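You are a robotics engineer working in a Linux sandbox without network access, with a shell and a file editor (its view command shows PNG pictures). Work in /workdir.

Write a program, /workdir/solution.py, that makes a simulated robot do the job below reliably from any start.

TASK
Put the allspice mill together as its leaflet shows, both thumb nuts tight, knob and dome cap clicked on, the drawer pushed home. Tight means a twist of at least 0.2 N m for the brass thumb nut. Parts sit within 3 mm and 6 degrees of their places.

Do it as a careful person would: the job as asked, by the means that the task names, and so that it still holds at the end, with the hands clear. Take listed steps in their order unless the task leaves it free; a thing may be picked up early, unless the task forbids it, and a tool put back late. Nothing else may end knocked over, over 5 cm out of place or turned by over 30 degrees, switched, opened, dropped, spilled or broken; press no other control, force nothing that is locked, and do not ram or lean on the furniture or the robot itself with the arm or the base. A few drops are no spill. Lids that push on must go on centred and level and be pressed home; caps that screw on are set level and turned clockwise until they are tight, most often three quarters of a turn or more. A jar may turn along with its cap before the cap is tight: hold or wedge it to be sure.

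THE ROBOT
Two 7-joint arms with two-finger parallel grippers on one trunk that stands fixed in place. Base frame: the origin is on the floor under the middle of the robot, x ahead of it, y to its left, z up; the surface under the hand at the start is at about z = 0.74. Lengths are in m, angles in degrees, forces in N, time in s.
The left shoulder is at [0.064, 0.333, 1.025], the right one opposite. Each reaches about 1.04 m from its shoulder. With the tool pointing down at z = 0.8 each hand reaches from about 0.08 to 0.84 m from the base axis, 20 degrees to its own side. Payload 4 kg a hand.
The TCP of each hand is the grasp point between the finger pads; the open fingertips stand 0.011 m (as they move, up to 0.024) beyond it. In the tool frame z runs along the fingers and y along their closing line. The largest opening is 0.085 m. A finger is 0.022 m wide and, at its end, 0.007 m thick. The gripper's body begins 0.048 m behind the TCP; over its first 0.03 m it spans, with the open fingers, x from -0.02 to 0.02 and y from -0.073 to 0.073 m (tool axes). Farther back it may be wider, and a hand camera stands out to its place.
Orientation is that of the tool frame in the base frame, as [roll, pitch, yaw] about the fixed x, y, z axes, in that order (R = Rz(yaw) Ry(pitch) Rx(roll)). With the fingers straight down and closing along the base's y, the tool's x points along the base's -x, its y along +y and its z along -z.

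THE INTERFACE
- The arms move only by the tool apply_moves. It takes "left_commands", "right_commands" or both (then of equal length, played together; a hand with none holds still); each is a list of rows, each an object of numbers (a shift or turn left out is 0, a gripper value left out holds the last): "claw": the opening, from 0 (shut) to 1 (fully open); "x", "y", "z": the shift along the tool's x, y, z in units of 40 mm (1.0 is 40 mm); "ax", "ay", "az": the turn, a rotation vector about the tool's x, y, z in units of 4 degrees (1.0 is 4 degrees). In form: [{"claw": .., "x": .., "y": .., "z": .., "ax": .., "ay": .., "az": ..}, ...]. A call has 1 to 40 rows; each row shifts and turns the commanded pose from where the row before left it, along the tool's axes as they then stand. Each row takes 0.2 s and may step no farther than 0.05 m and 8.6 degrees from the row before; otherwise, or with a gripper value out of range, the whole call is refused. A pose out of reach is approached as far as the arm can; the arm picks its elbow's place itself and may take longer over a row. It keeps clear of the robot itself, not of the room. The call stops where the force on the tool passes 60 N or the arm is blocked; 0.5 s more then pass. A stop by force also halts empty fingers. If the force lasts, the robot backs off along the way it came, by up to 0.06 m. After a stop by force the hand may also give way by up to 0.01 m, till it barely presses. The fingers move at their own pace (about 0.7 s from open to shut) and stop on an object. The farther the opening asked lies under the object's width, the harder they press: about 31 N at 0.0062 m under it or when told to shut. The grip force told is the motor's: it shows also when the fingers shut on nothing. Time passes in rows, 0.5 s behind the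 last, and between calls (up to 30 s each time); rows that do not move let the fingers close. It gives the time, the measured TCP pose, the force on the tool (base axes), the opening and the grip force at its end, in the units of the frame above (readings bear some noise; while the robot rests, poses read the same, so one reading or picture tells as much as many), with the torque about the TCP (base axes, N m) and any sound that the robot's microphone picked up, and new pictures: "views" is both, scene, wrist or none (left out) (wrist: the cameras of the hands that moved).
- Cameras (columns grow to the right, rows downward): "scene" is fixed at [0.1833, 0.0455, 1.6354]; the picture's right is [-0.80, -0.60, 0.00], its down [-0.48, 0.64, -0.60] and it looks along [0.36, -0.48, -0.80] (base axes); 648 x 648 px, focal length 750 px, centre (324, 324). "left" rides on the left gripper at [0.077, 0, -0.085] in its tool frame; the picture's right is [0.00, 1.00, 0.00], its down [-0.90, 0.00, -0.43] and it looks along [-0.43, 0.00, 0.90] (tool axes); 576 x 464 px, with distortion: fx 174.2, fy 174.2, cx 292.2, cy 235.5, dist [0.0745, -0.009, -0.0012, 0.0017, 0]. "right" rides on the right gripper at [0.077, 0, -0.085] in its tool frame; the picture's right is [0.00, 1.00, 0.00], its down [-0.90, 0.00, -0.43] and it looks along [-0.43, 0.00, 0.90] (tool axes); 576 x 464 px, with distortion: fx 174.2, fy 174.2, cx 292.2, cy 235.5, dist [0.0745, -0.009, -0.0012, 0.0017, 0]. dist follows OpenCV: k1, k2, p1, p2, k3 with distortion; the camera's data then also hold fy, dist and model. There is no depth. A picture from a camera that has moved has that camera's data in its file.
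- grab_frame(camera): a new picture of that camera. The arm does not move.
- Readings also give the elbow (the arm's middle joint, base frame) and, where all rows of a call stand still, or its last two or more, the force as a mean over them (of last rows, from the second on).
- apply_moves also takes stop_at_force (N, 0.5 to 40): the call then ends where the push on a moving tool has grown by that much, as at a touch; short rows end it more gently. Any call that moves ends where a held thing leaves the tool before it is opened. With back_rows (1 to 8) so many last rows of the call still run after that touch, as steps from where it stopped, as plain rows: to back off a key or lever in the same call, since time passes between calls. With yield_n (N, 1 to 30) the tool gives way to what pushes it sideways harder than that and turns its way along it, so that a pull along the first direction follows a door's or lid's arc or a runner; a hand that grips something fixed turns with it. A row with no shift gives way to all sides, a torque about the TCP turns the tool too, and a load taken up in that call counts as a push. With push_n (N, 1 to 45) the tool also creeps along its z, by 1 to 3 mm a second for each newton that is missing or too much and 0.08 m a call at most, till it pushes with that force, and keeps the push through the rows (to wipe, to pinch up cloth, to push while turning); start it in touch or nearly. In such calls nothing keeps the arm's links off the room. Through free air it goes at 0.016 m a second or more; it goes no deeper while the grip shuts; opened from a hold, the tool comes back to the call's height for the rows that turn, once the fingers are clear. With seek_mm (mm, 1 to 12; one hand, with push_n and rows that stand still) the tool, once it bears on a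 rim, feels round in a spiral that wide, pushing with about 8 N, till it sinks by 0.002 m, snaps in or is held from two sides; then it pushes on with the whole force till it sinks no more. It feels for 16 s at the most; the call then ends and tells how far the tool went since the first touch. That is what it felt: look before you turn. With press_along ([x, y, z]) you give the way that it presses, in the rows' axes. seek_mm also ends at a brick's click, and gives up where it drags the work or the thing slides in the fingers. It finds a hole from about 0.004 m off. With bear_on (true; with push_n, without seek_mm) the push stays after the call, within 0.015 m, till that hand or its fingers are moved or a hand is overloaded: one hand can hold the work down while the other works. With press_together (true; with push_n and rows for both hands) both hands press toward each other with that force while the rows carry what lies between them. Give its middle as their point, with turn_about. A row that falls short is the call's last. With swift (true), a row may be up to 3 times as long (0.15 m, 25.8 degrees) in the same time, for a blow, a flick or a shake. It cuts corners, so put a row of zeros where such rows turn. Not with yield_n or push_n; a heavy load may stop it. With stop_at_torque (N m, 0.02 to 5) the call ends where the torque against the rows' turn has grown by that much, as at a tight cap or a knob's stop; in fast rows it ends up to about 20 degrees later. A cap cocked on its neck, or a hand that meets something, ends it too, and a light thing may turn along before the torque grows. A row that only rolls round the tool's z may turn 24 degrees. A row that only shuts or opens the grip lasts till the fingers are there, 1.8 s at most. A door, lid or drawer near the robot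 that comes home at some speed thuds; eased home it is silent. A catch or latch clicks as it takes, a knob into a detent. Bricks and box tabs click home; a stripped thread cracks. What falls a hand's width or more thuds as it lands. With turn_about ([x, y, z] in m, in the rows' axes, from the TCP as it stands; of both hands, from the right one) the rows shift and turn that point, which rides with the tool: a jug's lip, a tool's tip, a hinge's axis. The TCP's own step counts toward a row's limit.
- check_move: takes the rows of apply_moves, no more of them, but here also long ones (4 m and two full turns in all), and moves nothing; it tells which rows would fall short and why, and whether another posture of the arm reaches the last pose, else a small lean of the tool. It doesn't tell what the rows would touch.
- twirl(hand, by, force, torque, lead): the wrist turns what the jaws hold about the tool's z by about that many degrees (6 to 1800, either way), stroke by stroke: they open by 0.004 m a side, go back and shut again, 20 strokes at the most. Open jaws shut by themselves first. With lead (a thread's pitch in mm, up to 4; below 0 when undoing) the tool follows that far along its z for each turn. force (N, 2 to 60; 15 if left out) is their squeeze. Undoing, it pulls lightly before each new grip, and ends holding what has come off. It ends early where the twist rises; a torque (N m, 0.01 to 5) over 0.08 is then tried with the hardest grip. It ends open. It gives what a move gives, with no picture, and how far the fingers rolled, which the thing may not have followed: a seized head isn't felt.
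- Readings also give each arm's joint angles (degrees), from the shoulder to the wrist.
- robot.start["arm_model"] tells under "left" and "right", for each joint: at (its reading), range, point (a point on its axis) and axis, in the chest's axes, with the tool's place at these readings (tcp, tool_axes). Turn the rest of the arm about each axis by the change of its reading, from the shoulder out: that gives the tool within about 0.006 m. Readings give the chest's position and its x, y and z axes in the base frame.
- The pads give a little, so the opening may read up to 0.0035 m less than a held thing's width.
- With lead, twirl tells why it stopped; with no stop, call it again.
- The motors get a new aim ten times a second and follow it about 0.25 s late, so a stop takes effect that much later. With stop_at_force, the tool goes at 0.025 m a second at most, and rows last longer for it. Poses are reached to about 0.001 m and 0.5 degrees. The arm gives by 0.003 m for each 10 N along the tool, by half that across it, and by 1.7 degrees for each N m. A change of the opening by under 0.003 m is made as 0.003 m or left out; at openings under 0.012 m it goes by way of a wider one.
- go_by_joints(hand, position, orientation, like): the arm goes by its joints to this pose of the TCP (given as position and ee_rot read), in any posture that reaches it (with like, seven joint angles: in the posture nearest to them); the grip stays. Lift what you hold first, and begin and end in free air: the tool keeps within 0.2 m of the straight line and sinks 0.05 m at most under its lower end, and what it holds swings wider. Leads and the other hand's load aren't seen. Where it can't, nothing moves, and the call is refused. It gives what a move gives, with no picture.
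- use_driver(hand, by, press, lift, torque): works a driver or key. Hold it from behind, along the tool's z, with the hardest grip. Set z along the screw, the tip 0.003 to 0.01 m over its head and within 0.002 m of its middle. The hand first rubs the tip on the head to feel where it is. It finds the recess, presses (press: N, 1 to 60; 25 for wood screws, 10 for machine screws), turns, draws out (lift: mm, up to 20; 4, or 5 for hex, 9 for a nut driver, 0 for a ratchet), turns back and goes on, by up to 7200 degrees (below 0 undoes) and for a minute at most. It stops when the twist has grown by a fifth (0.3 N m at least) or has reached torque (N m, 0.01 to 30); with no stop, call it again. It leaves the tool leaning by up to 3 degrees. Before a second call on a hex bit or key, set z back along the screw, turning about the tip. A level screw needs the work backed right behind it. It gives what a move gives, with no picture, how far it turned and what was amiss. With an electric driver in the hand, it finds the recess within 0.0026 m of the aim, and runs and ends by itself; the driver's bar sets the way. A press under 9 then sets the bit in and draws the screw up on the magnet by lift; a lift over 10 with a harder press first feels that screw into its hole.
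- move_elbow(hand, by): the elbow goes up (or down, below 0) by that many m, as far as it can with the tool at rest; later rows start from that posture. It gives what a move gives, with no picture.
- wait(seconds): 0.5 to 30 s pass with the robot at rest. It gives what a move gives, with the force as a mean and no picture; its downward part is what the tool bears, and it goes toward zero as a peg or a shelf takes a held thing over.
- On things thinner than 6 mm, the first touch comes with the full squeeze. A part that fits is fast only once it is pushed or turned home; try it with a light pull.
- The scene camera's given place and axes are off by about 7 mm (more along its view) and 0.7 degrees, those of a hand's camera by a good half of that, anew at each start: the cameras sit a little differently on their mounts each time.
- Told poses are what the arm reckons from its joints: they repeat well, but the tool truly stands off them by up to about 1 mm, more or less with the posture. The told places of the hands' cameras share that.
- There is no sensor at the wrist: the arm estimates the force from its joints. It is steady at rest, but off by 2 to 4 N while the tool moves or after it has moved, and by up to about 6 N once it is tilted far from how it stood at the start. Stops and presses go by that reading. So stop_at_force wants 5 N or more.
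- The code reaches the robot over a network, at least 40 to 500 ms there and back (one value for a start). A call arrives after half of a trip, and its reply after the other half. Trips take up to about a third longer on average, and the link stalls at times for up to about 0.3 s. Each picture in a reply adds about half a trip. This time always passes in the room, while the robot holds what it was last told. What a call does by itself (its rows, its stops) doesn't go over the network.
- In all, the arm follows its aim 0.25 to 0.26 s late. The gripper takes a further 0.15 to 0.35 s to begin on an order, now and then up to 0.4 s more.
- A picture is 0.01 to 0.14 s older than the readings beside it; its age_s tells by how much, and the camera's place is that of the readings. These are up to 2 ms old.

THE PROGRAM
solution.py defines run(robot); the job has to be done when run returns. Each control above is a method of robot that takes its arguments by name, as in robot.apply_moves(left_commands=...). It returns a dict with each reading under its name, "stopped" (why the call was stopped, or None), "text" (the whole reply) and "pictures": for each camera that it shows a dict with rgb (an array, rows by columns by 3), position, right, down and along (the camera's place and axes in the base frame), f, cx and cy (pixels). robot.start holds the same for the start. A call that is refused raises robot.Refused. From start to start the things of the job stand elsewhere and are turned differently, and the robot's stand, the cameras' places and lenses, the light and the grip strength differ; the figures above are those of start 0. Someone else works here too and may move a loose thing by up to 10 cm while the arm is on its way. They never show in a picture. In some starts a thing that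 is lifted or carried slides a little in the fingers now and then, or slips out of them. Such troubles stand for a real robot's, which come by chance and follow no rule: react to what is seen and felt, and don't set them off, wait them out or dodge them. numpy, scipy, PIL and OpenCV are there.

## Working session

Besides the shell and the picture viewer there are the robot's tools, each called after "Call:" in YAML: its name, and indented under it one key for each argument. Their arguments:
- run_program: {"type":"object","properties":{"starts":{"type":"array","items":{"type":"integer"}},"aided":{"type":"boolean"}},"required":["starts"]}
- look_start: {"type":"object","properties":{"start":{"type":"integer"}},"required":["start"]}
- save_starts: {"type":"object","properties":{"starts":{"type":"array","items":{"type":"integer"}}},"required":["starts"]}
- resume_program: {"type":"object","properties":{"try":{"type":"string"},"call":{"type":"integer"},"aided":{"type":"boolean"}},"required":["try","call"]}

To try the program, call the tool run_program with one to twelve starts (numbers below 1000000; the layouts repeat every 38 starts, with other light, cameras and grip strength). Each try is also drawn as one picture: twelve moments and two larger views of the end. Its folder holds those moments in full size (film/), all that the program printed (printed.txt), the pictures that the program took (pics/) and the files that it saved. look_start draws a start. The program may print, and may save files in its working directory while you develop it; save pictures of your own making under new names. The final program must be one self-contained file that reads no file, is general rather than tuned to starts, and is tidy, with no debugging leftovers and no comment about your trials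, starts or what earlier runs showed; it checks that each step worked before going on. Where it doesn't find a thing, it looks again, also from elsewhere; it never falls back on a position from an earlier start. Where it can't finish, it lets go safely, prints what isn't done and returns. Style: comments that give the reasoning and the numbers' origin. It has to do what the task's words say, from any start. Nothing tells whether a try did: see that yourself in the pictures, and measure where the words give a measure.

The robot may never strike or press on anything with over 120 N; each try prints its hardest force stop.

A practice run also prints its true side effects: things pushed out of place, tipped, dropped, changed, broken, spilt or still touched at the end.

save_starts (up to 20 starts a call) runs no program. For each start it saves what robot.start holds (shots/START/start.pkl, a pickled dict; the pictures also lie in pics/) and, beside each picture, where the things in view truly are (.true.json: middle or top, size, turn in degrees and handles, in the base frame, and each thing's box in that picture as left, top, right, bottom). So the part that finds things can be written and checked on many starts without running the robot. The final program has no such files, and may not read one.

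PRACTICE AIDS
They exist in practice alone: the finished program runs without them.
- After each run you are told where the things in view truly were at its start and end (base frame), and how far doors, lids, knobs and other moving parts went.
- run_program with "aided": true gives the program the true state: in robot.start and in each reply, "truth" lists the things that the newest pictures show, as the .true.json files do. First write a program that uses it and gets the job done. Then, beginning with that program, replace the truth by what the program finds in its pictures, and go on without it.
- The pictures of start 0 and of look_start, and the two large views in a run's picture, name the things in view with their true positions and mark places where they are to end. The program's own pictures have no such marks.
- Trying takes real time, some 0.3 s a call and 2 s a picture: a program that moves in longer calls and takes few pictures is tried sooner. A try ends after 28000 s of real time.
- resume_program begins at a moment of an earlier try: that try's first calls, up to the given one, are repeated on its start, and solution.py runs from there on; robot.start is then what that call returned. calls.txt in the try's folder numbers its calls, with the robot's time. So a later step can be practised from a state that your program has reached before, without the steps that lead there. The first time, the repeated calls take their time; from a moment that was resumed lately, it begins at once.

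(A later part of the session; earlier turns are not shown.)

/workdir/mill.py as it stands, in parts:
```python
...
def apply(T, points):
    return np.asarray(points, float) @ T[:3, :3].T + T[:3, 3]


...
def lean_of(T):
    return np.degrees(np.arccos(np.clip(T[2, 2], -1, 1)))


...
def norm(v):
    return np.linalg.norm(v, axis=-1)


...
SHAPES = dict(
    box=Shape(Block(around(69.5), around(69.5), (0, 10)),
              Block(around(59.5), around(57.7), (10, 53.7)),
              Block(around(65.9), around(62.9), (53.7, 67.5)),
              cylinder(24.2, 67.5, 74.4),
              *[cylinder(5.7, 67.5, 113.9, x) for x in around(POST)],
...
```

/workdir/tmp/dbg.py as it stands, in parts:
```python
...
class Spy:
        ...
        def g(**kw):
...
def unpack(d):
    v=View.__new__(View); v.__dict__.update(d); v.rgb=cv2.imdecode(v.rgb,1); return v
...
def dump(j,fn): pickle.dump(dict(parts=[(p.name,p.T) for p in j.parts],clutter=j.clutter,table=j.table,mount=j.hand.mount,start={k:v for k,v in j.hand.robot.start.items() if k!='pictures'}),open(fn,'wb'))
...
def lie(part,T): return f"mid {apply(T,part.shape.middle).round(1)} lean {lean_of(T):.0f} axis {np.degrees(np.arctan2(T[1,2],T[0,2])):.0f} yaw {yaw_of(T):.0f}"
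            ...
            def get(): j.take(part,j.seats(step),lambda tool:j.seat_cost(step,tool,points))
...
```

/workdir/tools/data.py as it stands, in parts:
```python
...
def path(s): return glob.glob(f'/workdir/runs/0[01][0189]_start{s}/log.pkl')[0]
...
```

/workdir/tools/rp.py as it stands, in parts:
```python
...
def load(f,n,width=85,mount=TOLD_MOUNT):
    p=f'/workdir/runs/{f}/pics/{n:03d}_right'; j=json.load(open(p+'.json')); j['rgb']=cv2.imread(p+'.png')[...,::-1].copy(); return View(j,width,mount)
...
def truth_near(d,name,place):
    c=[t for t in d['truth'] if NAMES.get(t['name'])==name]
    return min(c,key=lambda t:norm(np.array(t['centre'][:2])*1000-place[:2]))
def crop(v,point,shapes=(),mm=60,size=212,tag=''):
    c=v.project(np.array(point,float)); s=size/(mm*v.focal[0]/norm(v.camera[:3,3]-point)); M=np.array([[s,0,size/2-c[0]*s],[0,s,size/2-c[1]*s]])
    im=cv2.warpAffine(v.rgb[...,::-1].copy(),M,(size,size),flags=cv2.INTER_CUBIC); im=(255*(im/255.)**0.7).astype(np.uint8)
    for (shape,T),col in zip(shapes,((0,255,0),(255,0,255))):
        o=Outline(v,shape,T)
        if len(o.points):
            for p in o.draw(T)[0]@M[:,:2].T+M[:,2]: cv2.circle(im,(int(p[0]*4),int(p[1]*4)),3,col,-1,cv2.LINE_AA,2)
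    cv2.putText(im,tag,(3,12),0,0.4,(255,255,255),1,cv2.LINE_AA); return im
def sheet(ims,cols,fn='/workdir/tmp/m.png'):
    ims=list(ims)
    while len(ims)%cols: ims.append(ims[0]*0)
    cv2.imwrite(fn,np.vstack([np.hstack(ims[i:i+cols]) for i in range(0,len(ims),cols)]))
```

```bash
cd /workdir; export OMP_NUM_THREADS=1 OPENBLAS_NUM_THREADS=1; cat > tmp/n3.py <<'E'
exec(open('tools/rp.py').read())
if not os.path.exists('tmp/exlab.pkl'):
    R=pickle.load(open('tmp/exam0.pkl','rb'))+pickle.load(open('tmp/exam1.pkl','rb'))
    for d in R: d.pop('view')
    pickle.dump(R,open('tmp/exlab.pkl','wb'))
R=pickle.load(open('tmp/exlab.pkl','rb')); F={}
for k in (0,1,3): F.update(pickle.load(open(f'tmp/fin{k}.pkl','rb')))
def mid(name,T): return apply(T,SHAPES[name].middle)
def verdict(d,T):
    """ok / wrong / absent"""
    name=d['name']; g=mid(name,d['guess']); t=truth_near(d,name,g); c=np.array(t['centre'])*1000
    stale=d['run'][-2:] in('20','28','34','35') and d['run'].startswith('028') and d['clock']>{'20':510,'28':400,'34':360,'35':420}[d['run'][-2:]]
    if stale: return 'stale'
    if norm(c[:2]-g[:2])>40: return 'absent'
    if T is None: return 'none'
    tilt=t['tilt']; lean=lean_of(T)
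    if name in('ring','hopper'): tilt=min(tilt,180-tilt); lean=min(lean,180-lean)
    if norm(mid(name,T)-c)>6 or abs(tilt-lean)>12: return 'wrong'
    if 'found' in d and name in('burr','nut','bush','cap','knob') and abs(lean_of(d['guess'])-90)<8 and T[:3,2]@d['guess'][:3,2]<0: return 'flip'
    return 'ok'
def ev(f,tau,pw=1):
    # mean over views of summed evidence (mm of edge), near views weigh more
    w=np.array([1/p[3]**2 for p in f['per']]); return float(np.average([(p[0]*(1-f['off'])-f['sunk']/20-tau)*p[1]**pw for p in f['per']],weights=w)) if len(w) else -9
m=lambda f:f['merit']*(1-f['off'])-f['sunk']/20
if __name__=='__main__':
  for tag,key in [('old',lambda f:m(f) if f['rank']<10 else -9),('all',m)]+[(f'ev{t} p{pw}',lambda f,t=t,pw=pw:ev(f,t,pw)) for t,pw in((0,1),(.1,1),(.2,1),(.3,1),(0,.5),(.1,.5),(.2,.5),(0,.3))]:
    C=collections.Counter(); bad=[]
    for i,d in enumerate(R):
        f=max(F[i],key=key) if F[i] else None; v=verdict(d,f and f['T']); 
        acc=f is not None and m(f)>=0.3
        C[v,acc]+=1
        if v not in('ok','stale') and acc or v=='ok' and not acc: bad.append(f"{i}{d['name']}:{v}{m(f):.2f}")
    print(tag,dict(C)); print('    ',' '.join(bad))
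E
python3 tmp/n3.py
```

```text
old {('ok', np.True_): 186, ('absent', np.False_): 15, ('ok', np.False_): 2, ('wrong', np.False_): 2, ('wrong', np.True_): 9, ('stale', np.False_): 16, ('stale', np.True_): 7, ('flip', np.True_): 8, ('flip', np.False_): 1}
     18bush:ok0.28 67bush:wrong0.33 68bush:wrong0.33 73drawer:wrong0.39 74drawer:wrong0.39 75drawer:ok0.29 118nut:wrong0.71 124burr:flip0.35 128burr:flip0.34 141burr:flip0.34 152drawer:wrong0.36 154nut:wrong0.68 184burr:flip0.33 201burr:flip0.35 211nut:wrong0.64 213burr:flip0.31 231burr:flip0.32 242burr:flip0.30 244nut:wrong0.79
all {('ok', np.True_): 187, ('absent', np.False_): 15, ('ok', np.False_): 2, ('wrong', np.True_): 9, ('wrong', np.False_): 1, ('stale', np.False_): 16, ('stale', np.True_): 7, ('flip', np.True_): 8, ('flip', np.False_): 1}
     18bush:ok0.28 67bush:wrong0.33 68bush:wrong0.33 73drawer:wrong0.39 74drawer:wrong0.39 75drawer:ok0.29 118nut:wrong0.71 124burr:flip0.35 128burr:flip0.34 141burr:flip0.34 152drawer:wrong0.36 154nut:wrong0.68 184burr:flip0.33 201burr:flip0.35 211nut:wrong0.64 213burr:flip0.31 231burr:flip0.32 242burr:flip0.30 244nut:wrong0.79
ev0 p1 {('ok', np.True_): 183, ('wrong', np.True_): 13, ('absent', np.False_): 15, ('ok', np.False_): 3, ('wrong', np.False_): 1, ('stale', np.False_): 16, ('stale', np.True_): 7, ('flip', np.True_): 8}
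     1nut:wrong0.65 18bush:ok0.28 27nut:wrong0.59 45bush:wrong0.69 53nut:wrong0.59 66nut:wrong0.59 67bush:wrong0.31 68bush:wrong0.33 73drawer:wrong0.39 74drawer:wrong0.38 75drawer:ok0.29 78nut:wrong0.64 88nut:wrong0.56 89nut:wrong0.56 124burr:flip0.35 128burr:flip0.34 141burr:flip0.34 152drawer:wrong0.35 166burr:ok0.25 184burr:flip0.33 201burr:flip0.35 213burr:flip0.31 231burr:flip0.32 242burr:flip0.30
ev0.1 p1 {('ok', np.True_): 185, ('wrong', np.True_): 11, ('absent', np.False_): 15, ('ok', np.False_): 3, ('wrong', np.False_): 1, ('stale', np.False_): 16, ('stale', np.True_): 7, ('flip', np.True_): 8}
     1nut:wrong0.65 18bush:ok0.28 27nut:wrong0.59 45bush:wrong0.69 53nut:wrong0.59 66nut:wrong0.59 67bush:wrong0.31 68bush:wrong0.33 73drawer:wrong0.39 74drawer:wrong0.38 75drawer:ok0.29 78nut:wrong0.64 124burr:flip0.35 128burr:flip0.34 141burr:flip0.34 152drawer:wrong0.35 166burr:ok0.25 184burr:flip0.33 201burr:flip0.35 213burr:flip0.31 231burr:flip0.32 242burr:flip0.30
ev0.2 p1 {('ok', np.True_): 190, ('absent', np.False_): 15, ('ok', np.False_): 3, ('wrong', np.True_): 6, ('wrong', np.False_): 1, ('stale', np.False_): 16, ('stale', np.True_): 7, ('flip', np.True_): 8}
     18bush:ok0.28 45bush:wrong0.69 67bush:wrong0.31 68bush:wrong0.33 73drawer:wrong0.39 74drawer:wrong0.38 75drawer:ok0.29 124burr:flip0.35 128burr:flip0.34 141burr:flip0.34 152drawer:wrong0.35 166burr:ok0.25 184burr:flip0.33 201burr:flip0.35 213burr:flip0.31 231burr:flip0.32 242burr:flip0.30
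ev0.3 p1 {('ok', np.True_): 189, ('absent', np.False_): 15, ('ok', np.False_): 3, ('wrong', np.True_): 7, ('wrong', np.False_): 1, ('stale', np.False_): 16, ('stale', np.True_): 7, ('flip', np.True_): 8}
     18bush:ok0.28 45bush:wrong0.69 67bush:wrong0.33 68bush:wrong0.33 73drawer:wrong0.39 74drawer:wrong0.38 75drawer:ok0.29 86spindle:wrong0.39 124burr:flip0.35 128burr:flip0.34 141burr:flip0.34 152drawer:wrong0.35 166burr:ok0.25 184burr:flip0.33 201burr:flip0.35 213burr:flip0.31 231burr:flip0.32 242burr:flip0.30
ev0 p0.5 {('ok', np.True_): 191, ('absent', np.False_): 15, ('ok', np.False_): 3, ('wrong', np.True_): 5, ('wrong', np.False_): 1, ('stale', np.False_): 16, ('stale', np.True_): 7, ('flip', np.True_): 8}
     18bush:ok0.28 67bush:wrong0.31 68bush:wrong0.33 73drawer:wrong0.39 74drawer:wrong0.38 75drawer:ok0.29 124burr:flip0.35 128burr:flip0.34 141burr:flip0.34 152drawer:wrong0.35 166burr:ok0.25 184burr:flip0.33 201burr:flip0.35 213burr:flip0.31 231burr:flip0.32 242burr:flip0.30
ev0.1 p0.5 {('ok', np.True_): 191, ('absent', np.False_): 15, ('ok', np.False_): 3, ('wrong', np.True_): 5, ('wrong', np.False_): 1, ('stale', np.False_): 16, ('stale', np.True_): 7, ('flip', np.True_): 8}
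     18bush:ok0.28 67bush:wrong0.31 68bush:wrong0.33 73drawer:wrong0.39 74drawer:wrong0.38 75drawer:ok0.29 124burr:flip0.35 128burr:flip0.34 141burr:flip0.34 152drawer:wrong0.35 166burr:ok0.25 184burr:flip0.33 201burr:flip0.35 213burr:flip0.31 231burr:flip0.32 242burr:flip0.30
ev0.2 p0.5 {('ok', np.True_): 191, ('absent', np.False_): 15, ('ok', np.False_): 3, ('wrong', np.True_): 5, ('wrong', np.False_): 1, ('stale', np.False_): 16, ('stale', np.True_): 7, ('flip', np.True_): 8}
     18bush:ok0.28 67bush:wrong0.33 68bush:wrong0.33 73drawer:wrong0.39 74drawer:wrong0.38 75drawer:ok0.29 124burr:flip0.35 128burr:flip0.34 141burr:flip0.34 152drawer:wrong0.35 166burr:ok0.25 184burr:flip0.33 201burr:flip0.35 213burr:flip0.31 231burr:flip0.32 242burr:flip0.30
ev0 p0.3 {('ok', np.True_): 190, ('absent', np.False_): 15, ('ok', np.False_): 3, ('wrong', np.True_): 6, ('wrong', np.False_): 1, ('stale', np.False_): 16, ('stale', np.True_): 7, ('flip', np.True_): 8}
     18bush:ok0.28 67bush:wrong0.31 68bush:wrong0.33 73drawer:wrong0.39 74drawer:wrong0.38 75drawer:ok0.29 124burr:flip0.35 128burr:flip0.34 141burr:flip0.34 152drawer:wrong0.35 166burr:ok0.25 184burr:flip0.33 201burr:flip0.35 213burr:flip0.31 231burr:flip0.32 242burr:flip0.30 244nut:wrong0.79
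```

```bash
cd /workdir; export OMP_NUM_THREADS=1 OPENBLAS_NUM_THREADS=1; cat > tmp/n4.py <<'E'
__name__='x'; exec(open('tmp/n3.py').read())
key=lambda f:ev(f,0.1,.5)
for nm in ('nut','bush','cap','knob','burr','ring','hopper','drawer','crank','spindle'):
    out=[]
    for i,d in enumerate(R):
        if d['name']!=nm or not F[i]: continue
        ok=[f for f in F[i] if verdict(d,f['T'])=='ok']; no=[f for f in F[i] if verdict(d,f['T'])=='wrong']
        if ok: f=max(ok,key=key); out.append((f['rest'],m(f),key(f)/max([key(g) for g in no]+[.01]),i))
    for r in sorted({o[0] for o in out}):
        o=[x for x in out if x[0]==r]; print(nm,r,len(o),'merit',np.percentile([x[1] for x in o],[0,25,50]).round(2),'margin',[(round(x[2],2),x[3]) for x in sorted(o,key=lambda x:x[2])[:4]])
print('absent',[(d['name'],round(max(map(m,F[i])),2)) for i,d in enumerate(R) if F[i] and verdict(d,None)=='absent'])
RR=pickle.load(open('tmp/exam0.pkl','rb'))+pickle.load(open('tmp/exam1.pkl','rb')); ims=[]
for i in (18,67,68,73,75,152,124,166):
    d=RR[i]; f=max(F[i],key=key); t=truth_near(d,d['name'],mid(d['name'],d['guess'])); print(i,d['run'],d['name'],t['centre'],t['tilt'],t['yaw'],lie(d['name'],f['T']),mid(d['name'],d['guess']))
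    ims+=[crop(unpack(v),np.array(t['centre'])*1000,[(SHAPES[d['name']],f['T'])],mm=dict(drawer=150,burr=70).get(d['name'],50),size=200,tag=str(i)) for v in d['view']]
sheet(ims,6)
E
python3 tmp/n4.py
```

```text
nut 0 9 merit [0.77 0.79 0.79] margin [(1.13, 78), (1.14, 1), (1.17, 53), (1.18, 66)]
nut 1 21 merit [0.5  0.56 0.59] margin [(1.41, 0), (1.62, 117), (1.69, 215), (1.75, 210)]
nut 2 9 merit [0.63 0.67 0.7 ] margin [(1.05, 244), (1.16, 154), (1.17, 118), (1.18, 211)]
bush 0 4 merit [0.73 0.77 0.79] margin [(1.07, 45), (1.22, 70), (1.24, 32), (1.31, 62)]
bush 1 16 merit [0.28 0.44 0.5 ] margin [(0.77, 68), (0.9, 67), (1.33, 18), (1.52, 157)]
bush 2 7 merit [0.58 0.59 0.61] margin [(1.7, 227), (1.72, 164), (1.74, 100), (1.77, 133)]
cap 0 5 merit [0.81 0.81 0.85] margin [(1.35, 55), (1.37, 5), (1.4, 29), (1.42, 80)]
cap 1 14 merit [0.65 0.71 0.74] margin [(1.07, 214), (1.15, 174), (1.15, 4), (1.27, 3)]
knob 0 4 merit [0.68 0.74 0.79] margin [(1.22, 61), (1.31, 34), (1.32, 83), (1.4, 6)]
knob 1 12 merit [0.6  0.69 0.72] margin [(1.8, 115), (1.82, 212), (1.99, 176), (2.07, 82)]
burr 0 4 merit [0.55 0.6  0.62] margin [(2.29, 38), (2.37, 79), (2.47, 31), (2.51, 39)]
burr 1 11 merit [0.12 0.25 0.27] margin [(0.12, 184), (1.02, 213), (1.33, 231), (1.99, 141)]
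burr 2 5 merit [0.44 0.45 0.48] margin [(1.31, 160), (1.61, 202), (1.71, 129), (1.8, 167)]
ring 0 12 merit [0.72 0.81 0.83] margin [(4.1, 119), (4.62, 229), (4.79, 149), (4.8, 71)]
hopper 0 12 merit [0.7  0.73 0.77] margin [(3.61, 59), (3.77, 84), (3.82, 9), (3.86, 81)]
hopper 1 3 merit [0.64 0.64 0.65] margin [(3.82, 175), (4.2, 228), (9.12, 189)]
drawer 0 13 merit [0.64 0.66 0.68] margin [(1.28, 93), (1.29, 56), (1.3, 136), (1.3, 187)]
drawer 1 2 merit [0.29 0.38 0.48] margin [(1.17, 75), (3.75, 76)]
crank 0 11 merit [0.5  0.53 0.55] margin [(1.42, 54), (1.42, 28), (1.51, 90), (1.51, 43)]
crank 2 1 merit [0.55 0.55 0.55] margin [(1.31, 241)]
crank 3 2 merit [0.49 0.5  0.51] margin [(1.57, 36), (1.63, 37)]
crank 4 1 merit [0.53 0.53 0.53] margin [(1.46, 138)]
spindle 0 2 merit [0.41 0.41 0.41] margin [(1.63, 44), (1.75, 58)]
spindle 1 22 merit [0.32 0.38 0.41] margin [(1.01, 86), (1.11, 151), (1.17, 26), (1.2, 10)]
absent [('cap', np.float64(0.15)), ('ring', 0.14), ('bush', np.float64(0.18)), ('nut', np.float64(0.18)), ('nut', np.float64(0.28)), ('bush', np.float64(0.2)), ('bush', 0.11), ('bush', np.float64(0.18)), ('bush', np.float64(0.18)), ('bush', 0.11), ('bush', np.float64(0.18)), ('bush', np.float64(0.17)), ('hopper', 0.08), ('nut', np.float64(0.03)), ('ring', 0.12)]
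18 023_start56 bush [0.611, -0.149, 0.75] 90 156.0 mid [ 613.  -151.   749.3] lean 91 [ 625.66 -168.92  749.02]
67 026_start45 bush [0.712, -0.134, 0.75] 90 105.0 mid [ 714.9 -136.1  749.1] lean 180 [ 714.95 -135.28  749.56]
68 026_start45 bush [0.712, -0.134, 0.75] 90 105.0 mid [ 714.8 -135.8  749.5] lean 180 [ 713.05 -133.57  748.74]
73 026_start5 drawer [0.513, -0.355, 0.77] 14 -57.0 mid [ 507.2 -353.1  760.6] lean 1 [ 510.41 -359.05  760.82]
75 026_start5 drawer [0.399, -0.331, 0.793] 90 26.0 mid [ 398.6 -336.9  792.7] lean 90 [ 409.63 -354.69  800.24]
152 028_start27 drawer [0.608, -0.223, 0.773] 25 -102.0 mid [ 602.5 -222.2  759.9] lean 2 [ 601.89 -215.9   773.  ]
124 028_start21 burr [0.637, -0.497, 0.76] 90 104.0 mid [ 637.3 -497.3  762.4] lean 90 [ 643.53 -501.21  760.  ]
166 028_start28 burr [0.494, -0.372, 0.76] 90 -35.0 mid [ 494.9 -371.7  762. ] lean 89 [ 496.28 -376.67  760.  ]
```

View /workdir/tmp/m.png

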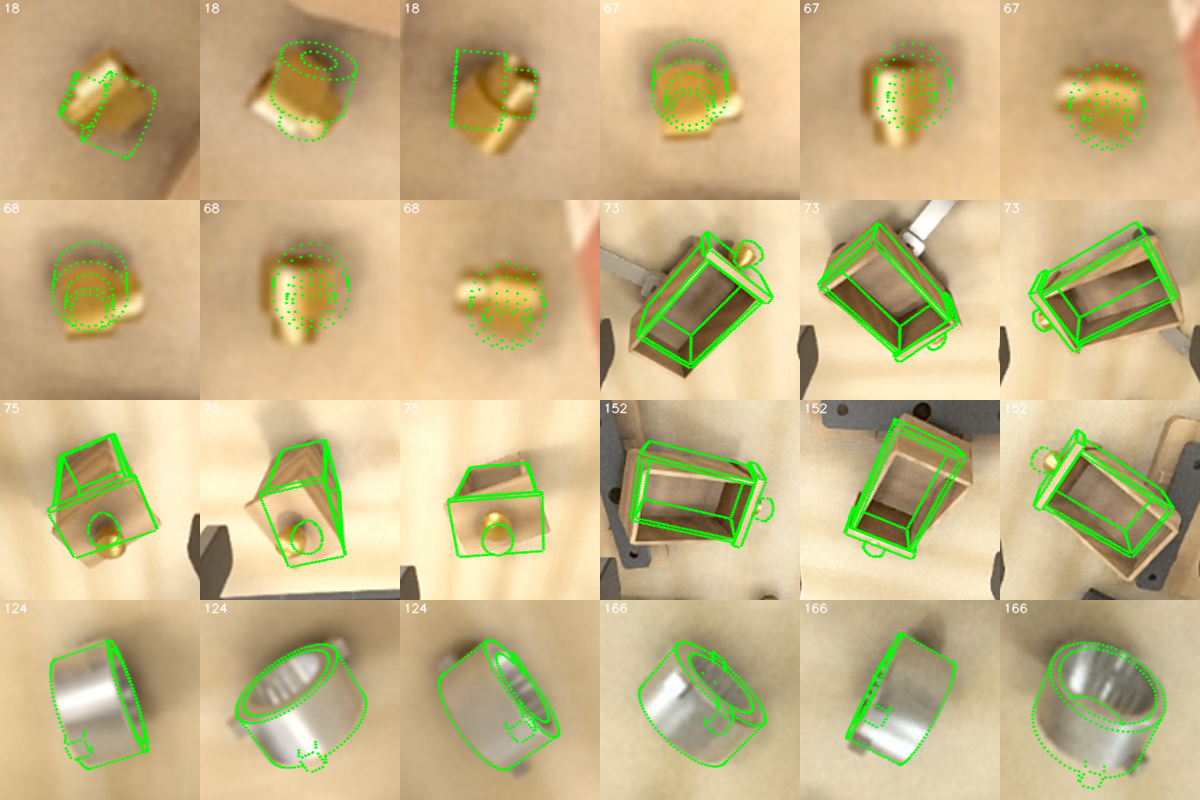

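```bash
cd /workdir; cat src/h_grips.py src/j_handling.py
```

```text
# ---------------------------------------------------------------------------
# Choosing how to hold a part
# ---------------------------------------------------------------------------

# width: between the pads; tip: the fingertips' height above the part's foot; floor: the least height of their
# corners, to clear what the part is set into; closing: the tool's yaw on the part (None: any); at: where on it.
Grip = collections.namedtuple('Grip', 'width tip floor closing at tilts',
                              defaults=(1.5, None, (0, 0), (0, -10, 10, -20, 20, -30, 30, -40)))
GRIPS = dict(
    box=Grip(48, 66.5, tilts=(0,)),  # by its collar, which is so low that the fingertips must rest on the top
    burr=Grip(40, 9, 8.5, 0),  # between the lugs, above the collar
    spindle=Grip(8, 70),
    hopper=Grip(56.5, 40),  # so high that the palm stays clear of the spindle's top
    bridge=Grip(24, 1.5, 1.5, 0),
    nut=Grip(26, 3),
    bush=Grip(19, 9.5, 9.5),
    ring=Grip(34, 2),
    crank=Grip(20, 2, 1.5, 0),  # by its hub
    cap=Grip(17.5, 4),
    knob=Grip(25, 9),
    drawer=Grip(51.6, 20, 1.5, 90, (0, -4)),  # by its sides, near its centre of weight
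)
OTHER_GRIPS = dict(crank=[Grip(20, 6.5, 6.5, 90)], burr=[Grip(40, 9, 8.5)])  # with a finger above the arm or a lug
GAP = 6.5  # between each open finger and the part
HOVER = 55  # above a grip: the open fingers then clear the tallest loose part, and the camera sees it from near
WRIST = (Block((40, 100), around(20), (-115, -76)),  # the camera, the housing above it, a plug and the wrist itself
         Block((30, 80), around(46), (-175, -125)), Block((-53, 0), around(20), (-135, -85)),
         Lathe(*[(45, z) for z in range(-340, -69, 30)]))


class Part:
    def __init__(self, name, T):
        self.name, self.shape, self.grip = name, SHAPES[name], GRIPS[name]
        self.T = self.home = T  # where it is, and where it can be put back
        self.lost = False
        self.width = self.grip.width  # the opening at which it was last gripped
        self.misses = []  # tool poses in which it couldn't be gripped
        self.turned, self.clicked = 0.0, False  # how far the fingers have screwed it on; whether it has snapped on
        self.rims = np.vstack([s.edges(np.array([1e4, 0, 1e4]), 4.0)[:, :3] for s in self.shape.solids] + [self.shape.points])

    @property
    def points(self):
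        return apply(self.T, self.rims)

    @property
    def rest(self):
        """Which of its resting poses it is in; 0 is upright."""
        if self.name == 'spindle':  # it only stands in a hole
            return int(lean_of(self.T) > 4)
        ups = [pose(turn=turn)[2, :3] for turn in RESTS[self.name]]
        up = (norm(self.T[2, :2]), 0, self.T[2, 2]) if self.name in ROUND else self.T[2, :3]
        return int(np.argmax(np.dot(ups, up)))

    def miss_cost(self, tool):
        return 3 * sum(apart(tool, miss) < 15 and norm(turn_of(inv(miss) @ tool)) < 25 for miss in self.misses)


def grip_pose(grip, yaw, tilt):
    """The tool's pose in the frame of a part that it holds."""
    # A tilted finger touches the part near its lower corner, which must stay above the floor.
    touch = (5 * np.sign(tilt), 0, fingertip(grip.width))
    height = max(grip.tip, grip.floor + 6 * abs(np.sin(np.radians(tilt))))
    return tool_pose((*grip.at, height), yaw, tilt) @ pose(np.negative(touch))


@functools.cache
def hand_points(width):
    return np.vstack([s.corners() for s in (*gripper_blocks(width), *WRIST)]
                     + [s.edges(None, 25)[:, :3] for s in (gripper_blocks(width)[0], *WRIST[:3])])


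def crowding(T, width, points, lifts=(0, 20, 45, 80)):
    """A cost for how near the hand comes to these points when it is lowered to T; under 1 is comfortable."""
    points = points[norm(points[:, :2] - T[:2, 3] + 150 * T[:2, 2]) < 130 + 200 * norm(T[:2, 2])]
    if not len(points):
        return 0.0
    local = apply(inv(T), np.vstack([points - lift * UP for lift in lifts]))
    gaps = np.array([solid.distance(local).min() for solid in (*gripper_blocks(width), *WRIST)])
    return float(np.sum(np.clip(1 - gaps / 12, 0, None) ** 2 / 4 + np.clip(-gaps, 0, None)))


# Where a fallen part is pinched: on the middle of its widest band; the spindle on its shaft, the crank on its hub.
PINCHES = dict(burr=(0, 0, 12), spindle=(0, 0, 68), hopper=(0, 0, 23), nut=(0, 0, 9), bush=(0, 0, 13.5), ring=(0, 0, 7),
               cap=(0, 0, 7), knob=(0, 0, 17), crank=(0, 0, 6.8), drawer=(0, 10, 19.5))
STEEPEST = -55, 35  # tilts at which the plug behind the gripper and the camera still clear the table


def fallen_grips(part, turning):
    """Ways to grip a fallen part: the opening, the tool's yaw, and the tilt that turns the part a quarter toward upright.

    The pads close level and square to the side that is to come up. A round part that is only to be carried
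    can also be taken by its ends, as it has to be when it has rolled against something."""
    upright, quarter = (pose(turn=turn)[2, :3] for turn in RESTS[part.name][:2])
    side = upright if part.rest == 1 else quarter
    width = dict(crank=13.6, drawer=39)[part.name] if part.rest > 2 else GRIPS[part.name].width
    for spin in range(0, 360, 30) if part.name in ROUND and part.rest == 2 else [0]:
        x, y, z = (part.T @ flat(yaw=spin))[:3, :3] @ side
        heading, lean = np.degrees(np.arctan2(y, x)), np.degrees(np.arccos(z)) * turning
        yield from ((width, heading, lean), (width, heading + 180, -lean))
        if not turning and part.rest == 1 and part.name in ROUND and part.name != 'spindle':
            yield from ((part.shape.height, heading + turn, 0) for turn in around(90))


def pinch_pose(part, width, yaw, tilt, then):
    """The tool's pose on a fallen part: as deep as the fingertips' corners allow, at this tilt and at the one to come."""
    middle = tool_pose(apply(part.T, PINCHES[part.name]), yaw, tilt)
    offsets = grid((8, 2), (4, 1)) + (0, 5)  # of the fingertip from the pinch: along the tool's x and z
    corners = []
    for angle in (tilt, then):
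        lowest = apply(tool_pose((0, 0, 0), yaw, angle) @ inv(middle), part.points)[:, 2].min()
        sin, cos = np.sin(np.radians(angle)), np.cos(np.radians(angle))
        corners.append(-lowest - offsets @ (sin, cos) - 9.5 * abs(sin))  # half a finger's width, less its rounding
    cost = 5 * np.maximum(0.5 - corners[0], 0) + np.maximum(-corners[1], 0) / 2 + np.abs(offsets[:, 0]) / 10 - offsets[:, 1] / 4
    x, z = offsets[cost.argmin()]
    return middle @ pose((x, 0, z - fingertip(width)))


# ---------------------------------------------------------------------------
# Handling parts
# ---------------------------------------------------------------------------

class Handling(Bench):
    def choose_grip(self, part, goals, cost_at_goal):
        """The tool's pose on the part that suits best, both where the part lies and at one of the goals."""
        best, known = (np.inf, None), {}
        points = np.vstack([self.obstacles(part), part.points[part.rims[:, 2] > part.grip.tip + 40]])
        for extra, grip in enumerate((part.grip, *OTHER_GRIPS.get(part.name, ()))):
            yaws = range(0, 360, 15) if grip.closing is None else (grip.closing, grip.closing + 180)
            for tilt, yaw in itertools.product(grip.tilts, yaws):
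                if (cost := extra + abs(tilt) / 10) > best[0]:
                    break
                G = grip_pose(grip, yaw, tilt)
                cost += self.pick_cost(part, part.T @ G, grip.width, points)
                keys = [(tilt, round(yaw_of(inv(goals[0]) @ goal) + yaw) % 360) for goal in goals]
                known.update({key: cost_at_goal(goal @ G) for key, goal in zip(keys, goals) if key not in known})
                best = min(best, (cost + min(known[key] for key in keys), G), key=lambda b: b[0])
        return best[1]

    def pick_cost(self, part, tool, width, points):
        return self.hand.strain(tool, HOVER) + crowding(tool, width + 2 * GAP, points) + part.miss_cost(tool)

    def take(self, part, goals, cost_at_goal):
        """Look at the part from just above, until it is where it was thought to be; then grip it."""
        for _ in range(8):
            if part.lost:
                self.search(part, goals[0])
            if part.rest and part.name == 'spindle':  # it can't stand on the table, so it stays in the tilted hand
                return self.take_fallen(part, [goals[0][:3, 3]], cost_at_goal)
            if part.rest:
                self.lay_down(self.take_fallen(part, *self.open_floor(part)))
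                continue
            G, thought = self.choose_grip(part, goals, cost_at_goal), part.T
            above = moved(part.T @ G, HOVER * UP)
            self.travel(above, part.grip.width + 2 * GAP)
            spotted = self.spot(part, self.hand.view())
            # At the mill or on it, one picture may not tell the part from what is around it.
            part.lost = not spotted and (part is self.box or not self.examine(part, part.T))
            change = inv(thought) @ part.T
            if not part.lost and norm(change[:3, 3]) < 5 and norm(turn_of(change)) < 10:
                if not spotted:
                    self.travel(above, part.grip.width + 2 * GAP, look=False)
                return self.grasp(part, G, part.grip.width)
        raise Trouble(f"the {part.name} couldn't be made out")

    def grasp(self, part, G, width):
        """From above the part, go down to the pose G on it, where it is so wide, and grip it."""
        hand, goal = self.hand, part.T @ G
        if self.lower(moved(goal, 15 * UP)):
            self.lower(goal)
        if norm((hand.T - goal)[:3, 3]) < 2.5:
            hand.grip(width - 10)  # 6 mm under the width gives the full squeeze
            if -4.5 < hand.width - width < (9 if part.rest else 2):  # a fallen burr may be caught by its lugs
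                # The pads centre the part and square it up; along them it stays as it stood.
                off = inv(hand.T) @ goal
                keeps_turn = part.name in ROUND and not part.rest
                self.held, part.width = part, width
                self.hold = self.first_hold = pose(off[:3, 3] * (1, 0, 1), turn_of(off) * (0, 1, keeps_turn)) @ inv(G)
                return
        part.misses.append(goal)
        self.let_go(width)
        part.lost = part.rest > 0 and not self.examine(part, part.T)
        raise Trouble(f"the {part.name} wasn't gripped")

    def plan_turn(self, part, places, cost_at_goal, turning=True):
        """The best way to grip a fallen part and set it down at one of the places, turned a quarter toward upright.

        Gives the cost, the opening and the tool's two poses."""
        hand, points, plans = self.hand, np.vstack([self.obstacles(part), part.points]), []
        in_place = turning and part.name == 'spindle'  # high above the table, where the hand may lie flat

        def tilt_cost(tool, width, floor=self.table):
            body = hand_points(width)[hand_points(width)[:, 2] < -20]
            return (tool_angles(tool)[1] / 55) ** 4 + max(floor + 10 - apply(tool, body)[:, 2].min(), 0) / 2

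        for (width, yaw, turn), tilt in itertools.product(fallen_grips(part, turning), range(STEEPEST[0], STEEPEST[1] + 1, 5)):
            wanted = tilt + turn
            then = np.clip(wanted, *((-85, 50) if in_place else STEEPEST))
            if abs(then - wanted) <= (0 if in_place else 12):  # from so small a lean a part settles by itself
                tool = pinch_pose(part, width, yaw, tilt, then)
                cost = (abs(then - wanted) / 12 + tilt_cost(tool, width, part.points[:, 2].min())
                        + self.pick_cost(part, tool, width, points))
                plans.append((cost, width, tool, then))
        best = np.inf, None, None, None
        for cost, width, tool, then in sorted(plans, key=lambda plan: plan[0])[:8]:
            hold = inv(tool) @ part.T
            for (rank, place), twist in itertools.product(enumerate(places), range(-90, 91, 30) if turning else [0]):
                if cost + rank / 10 < best[0]:
                    goal = tool_pose((0, 0, 0), hand.middle_yaw(pose(place)) + twist, then)
                    foot = (goal @ hold)[:3, 3] if in_place else (
                        *apply(goal @ hold, part.shape.middle)[:2], apply(goal @ hold, part.rims)[:, 2].min())
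                    goal = moved(goal, np.subtract(place, foot))
                    total = cost + rank / 10 + abs(twist) / 200 + tilt_cost(goal, width) / (1 + 3 * in_place) + cost_at_goal(goal)
                    best = min(best, (total, width, tool, goal), key=lambda b: b[0])
        return best

    def take_fallen(self, part, places, cost_at_goal):
        """Grip a fallen part so that it can be turned, and give the tool's pose for that.

        Where the part lies awkwardly, it is laid in the open first."""
        cost, *plan = self.plan_turn(part, places, cost_at_goal)
        if cost > 5:
            easier, *detour = self.plan_turn(part, *self.open_floor(part), turning=False)
            if easier < cost - 2:
                self.lay_down(self.grip_fallen(part, *detour))
                if not part.rest:
                    raise Trouble(f'the {part.name} has tipped while it was moved')
                cost, *plan = self.plan_turn(part, places, cost_at_goal)
        if cost == np.inf:
            raise Trouble(f"the {part.name} can't be set upright")
        return self.grip_fallen(part, *plan)

    def open_floor(self, part):
        """A few open places on the table, well apart, and the cost of a tool pose there."""
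        places, points = [], self.obstacles(part)
        for place in self.open_places(part):
            if len(places) < 6 and all(norm(place - other[:2]) > 60 for other in places):
                places.append(np.r_[place, self.table])
        return places, lambda tool: self.hand.strain(tool, HOVER) + crowding(tool, part.grip.width + 2 * GAP, points)

    def grip_fallen(self, part, width, tool, goal):
        self.travel(moved(tool, HOVER * UP), width + 2 * GAP, look=False)
        self.grasp(part, inv(part.T) @ tool, width)
        return goal

    def lay_down(self, tool):
        """Lower the held part with the tool at about this pose until it touches, let it settle, and see how it lies."""
        part = self.held
        self.travel(moved(tool, 25 * UP), look=False)
        self.lower(moved(tool, -3 * UP))
        part.T = self.hand.T @ self.hold
        self.let_go(part.width)
        if not self.examine(part, part.T):
            part.lost = True
            raise Trouble(f'the {part.name} rolled away')

    def lower(self, goal, force=6, way=-UP):
        """Line up with the goal, then go to it gently along `way`. Tells whether nothing was met.

        The estimated force drifts, so a stop only counts if the hand gets no farther on a second try."""
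        hand = self.hand
        for attempt in range(4):
            left = (goal - hand.T)[:3, 3] @ way
            start = moved(goal, -max(left - 1, 0) * way) if attempt == 0 else hand.T
            poses = between(hand.T, start, 4) + between(start, moved(start, ((goal - start)[:3, 3] @ way) * way), 4)
            arrived = hand.follow(poses, stop_at_force=force)
            self.check_hold()
            if arrived:
                return True
            if hand.stopped == 'out of reach':
                raise Trouble("the arm doesn't reach")
            if not 1.5 < (goal - hand.T)[:3, 3] @ way < left - 1.5:
                break
        return False

    def sink(self, seat, rims, slack, seek=3, way=-UP):
        """Bring the held part to within `slack` of the seat, feeling for the hole wherever it bears on a rim."""
        hand, goal = self.hand, seat @ inv(self.hold)

        def left():
            return (goal - hand.T)[:3, 3] @ way

        hand.go(moved(goal, -min(rims[0] + 12, left()) * way))
        # Halts just before each rim show how far the arm has strayed, which the next leg takes out.
        for before_seat in (*np.add(rims, 3), -1.5):
            if before_seat < left() - 1 and not self.lower(moved(goal, -before_seat * way), way=way):
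                break
        for _ in range(3):
            if (before := left()) <= slack or not seek:
                break
            hand.stay(3, push_n=9, seek_mm=seek, press_along=(way @ hand.T[:3, :3]).tolist())
            self.check_hold()
            if left() > before - 1:
                break
        return left() <= slack

    def rise(self, by, **options):
        top = moved(self.hand.T, by * UP)
        return self.hand.through(between(self.hand.T, top, 30), **options)

    def let_go(self, width, rise=HOVER):
        self.held = None
        self.hand.grip(width + 2 * GAP)
        self.rise(rise, look=True)

    def fit_hold(self, views):
        """The held part's pose as it was gripped, its best pose if it slid, and how much better that one matches.

        Between flat pads it can only slide along them and turn about the line of the squeeze."""
        part, pads = self.held, flat(z=fingertip(self.held.width) - 5)
        fingers = [(Shape(*gripper_blocks(part.width)), flat())]

        def outlines(T):
            return [Outline(view.but(tool=flat(), field=view.field), part.shape, T, fingers, held=True) for view in views]

        kept, match = fit(outlines(self.first_hold), self.first_hold, (0.5, 0.2, 0.15, 0.2, 0.5, 0), frame=pads)
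        lower = moved(self.first_hold, -4 * self.hand.T[2, :3])  # it slides down rather than up
        slid = fit(outlines(lower), lower, (1, 0.2, 5, 0.2, 5, 0), (3, 0, 7, 0, 12, 0), pads)[0]
        slid, other = fit(outlines(slid), slid, (1, 0.2, 3, 0.2, 3, 0), frame=pads)
        return kept, slid, other - match

    def measure_hold(self, view):
        """See how the part sits in the hand. What lies behind it can mimic a slide, so a slide has to show twice."""
        hand = self.hand
        kept, slid, gain = self.fit_hold([view])
        if gain > 0.05:
            here = hand.T
            self.travel(moved(here, (-30, 0, 25)))
            kept, slid, gain = self.fit_hold([view, hand.view()])
            self.travel(here, look=False)
        self.hold = slid if gain > 0.07 else kept

    def put_back(self):
        """Set the held part down where it was taken from."""
        part = self.held
        if part.rest:
            return self.lay_down(part.home @ inv(self.hold))
        turns = range(0, 360, 30) if part.name in ROUND else [0]
        home = min((part.home @ flat(yaw=yaw) for yaw in turns), key=lambda T: self.hand.strain(T @ inv(self.hold)))
        self.travel(moved(home @ inv(self.hold), HOVER * UP))
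        self.measure_hold(self.hand.view())
        self.sink(home, (7,), 3, seek=3 * (part.name == 'spindle'))  # its pin has to find the stand's hole
        part.T = home
        self.let_go(part.width)
```

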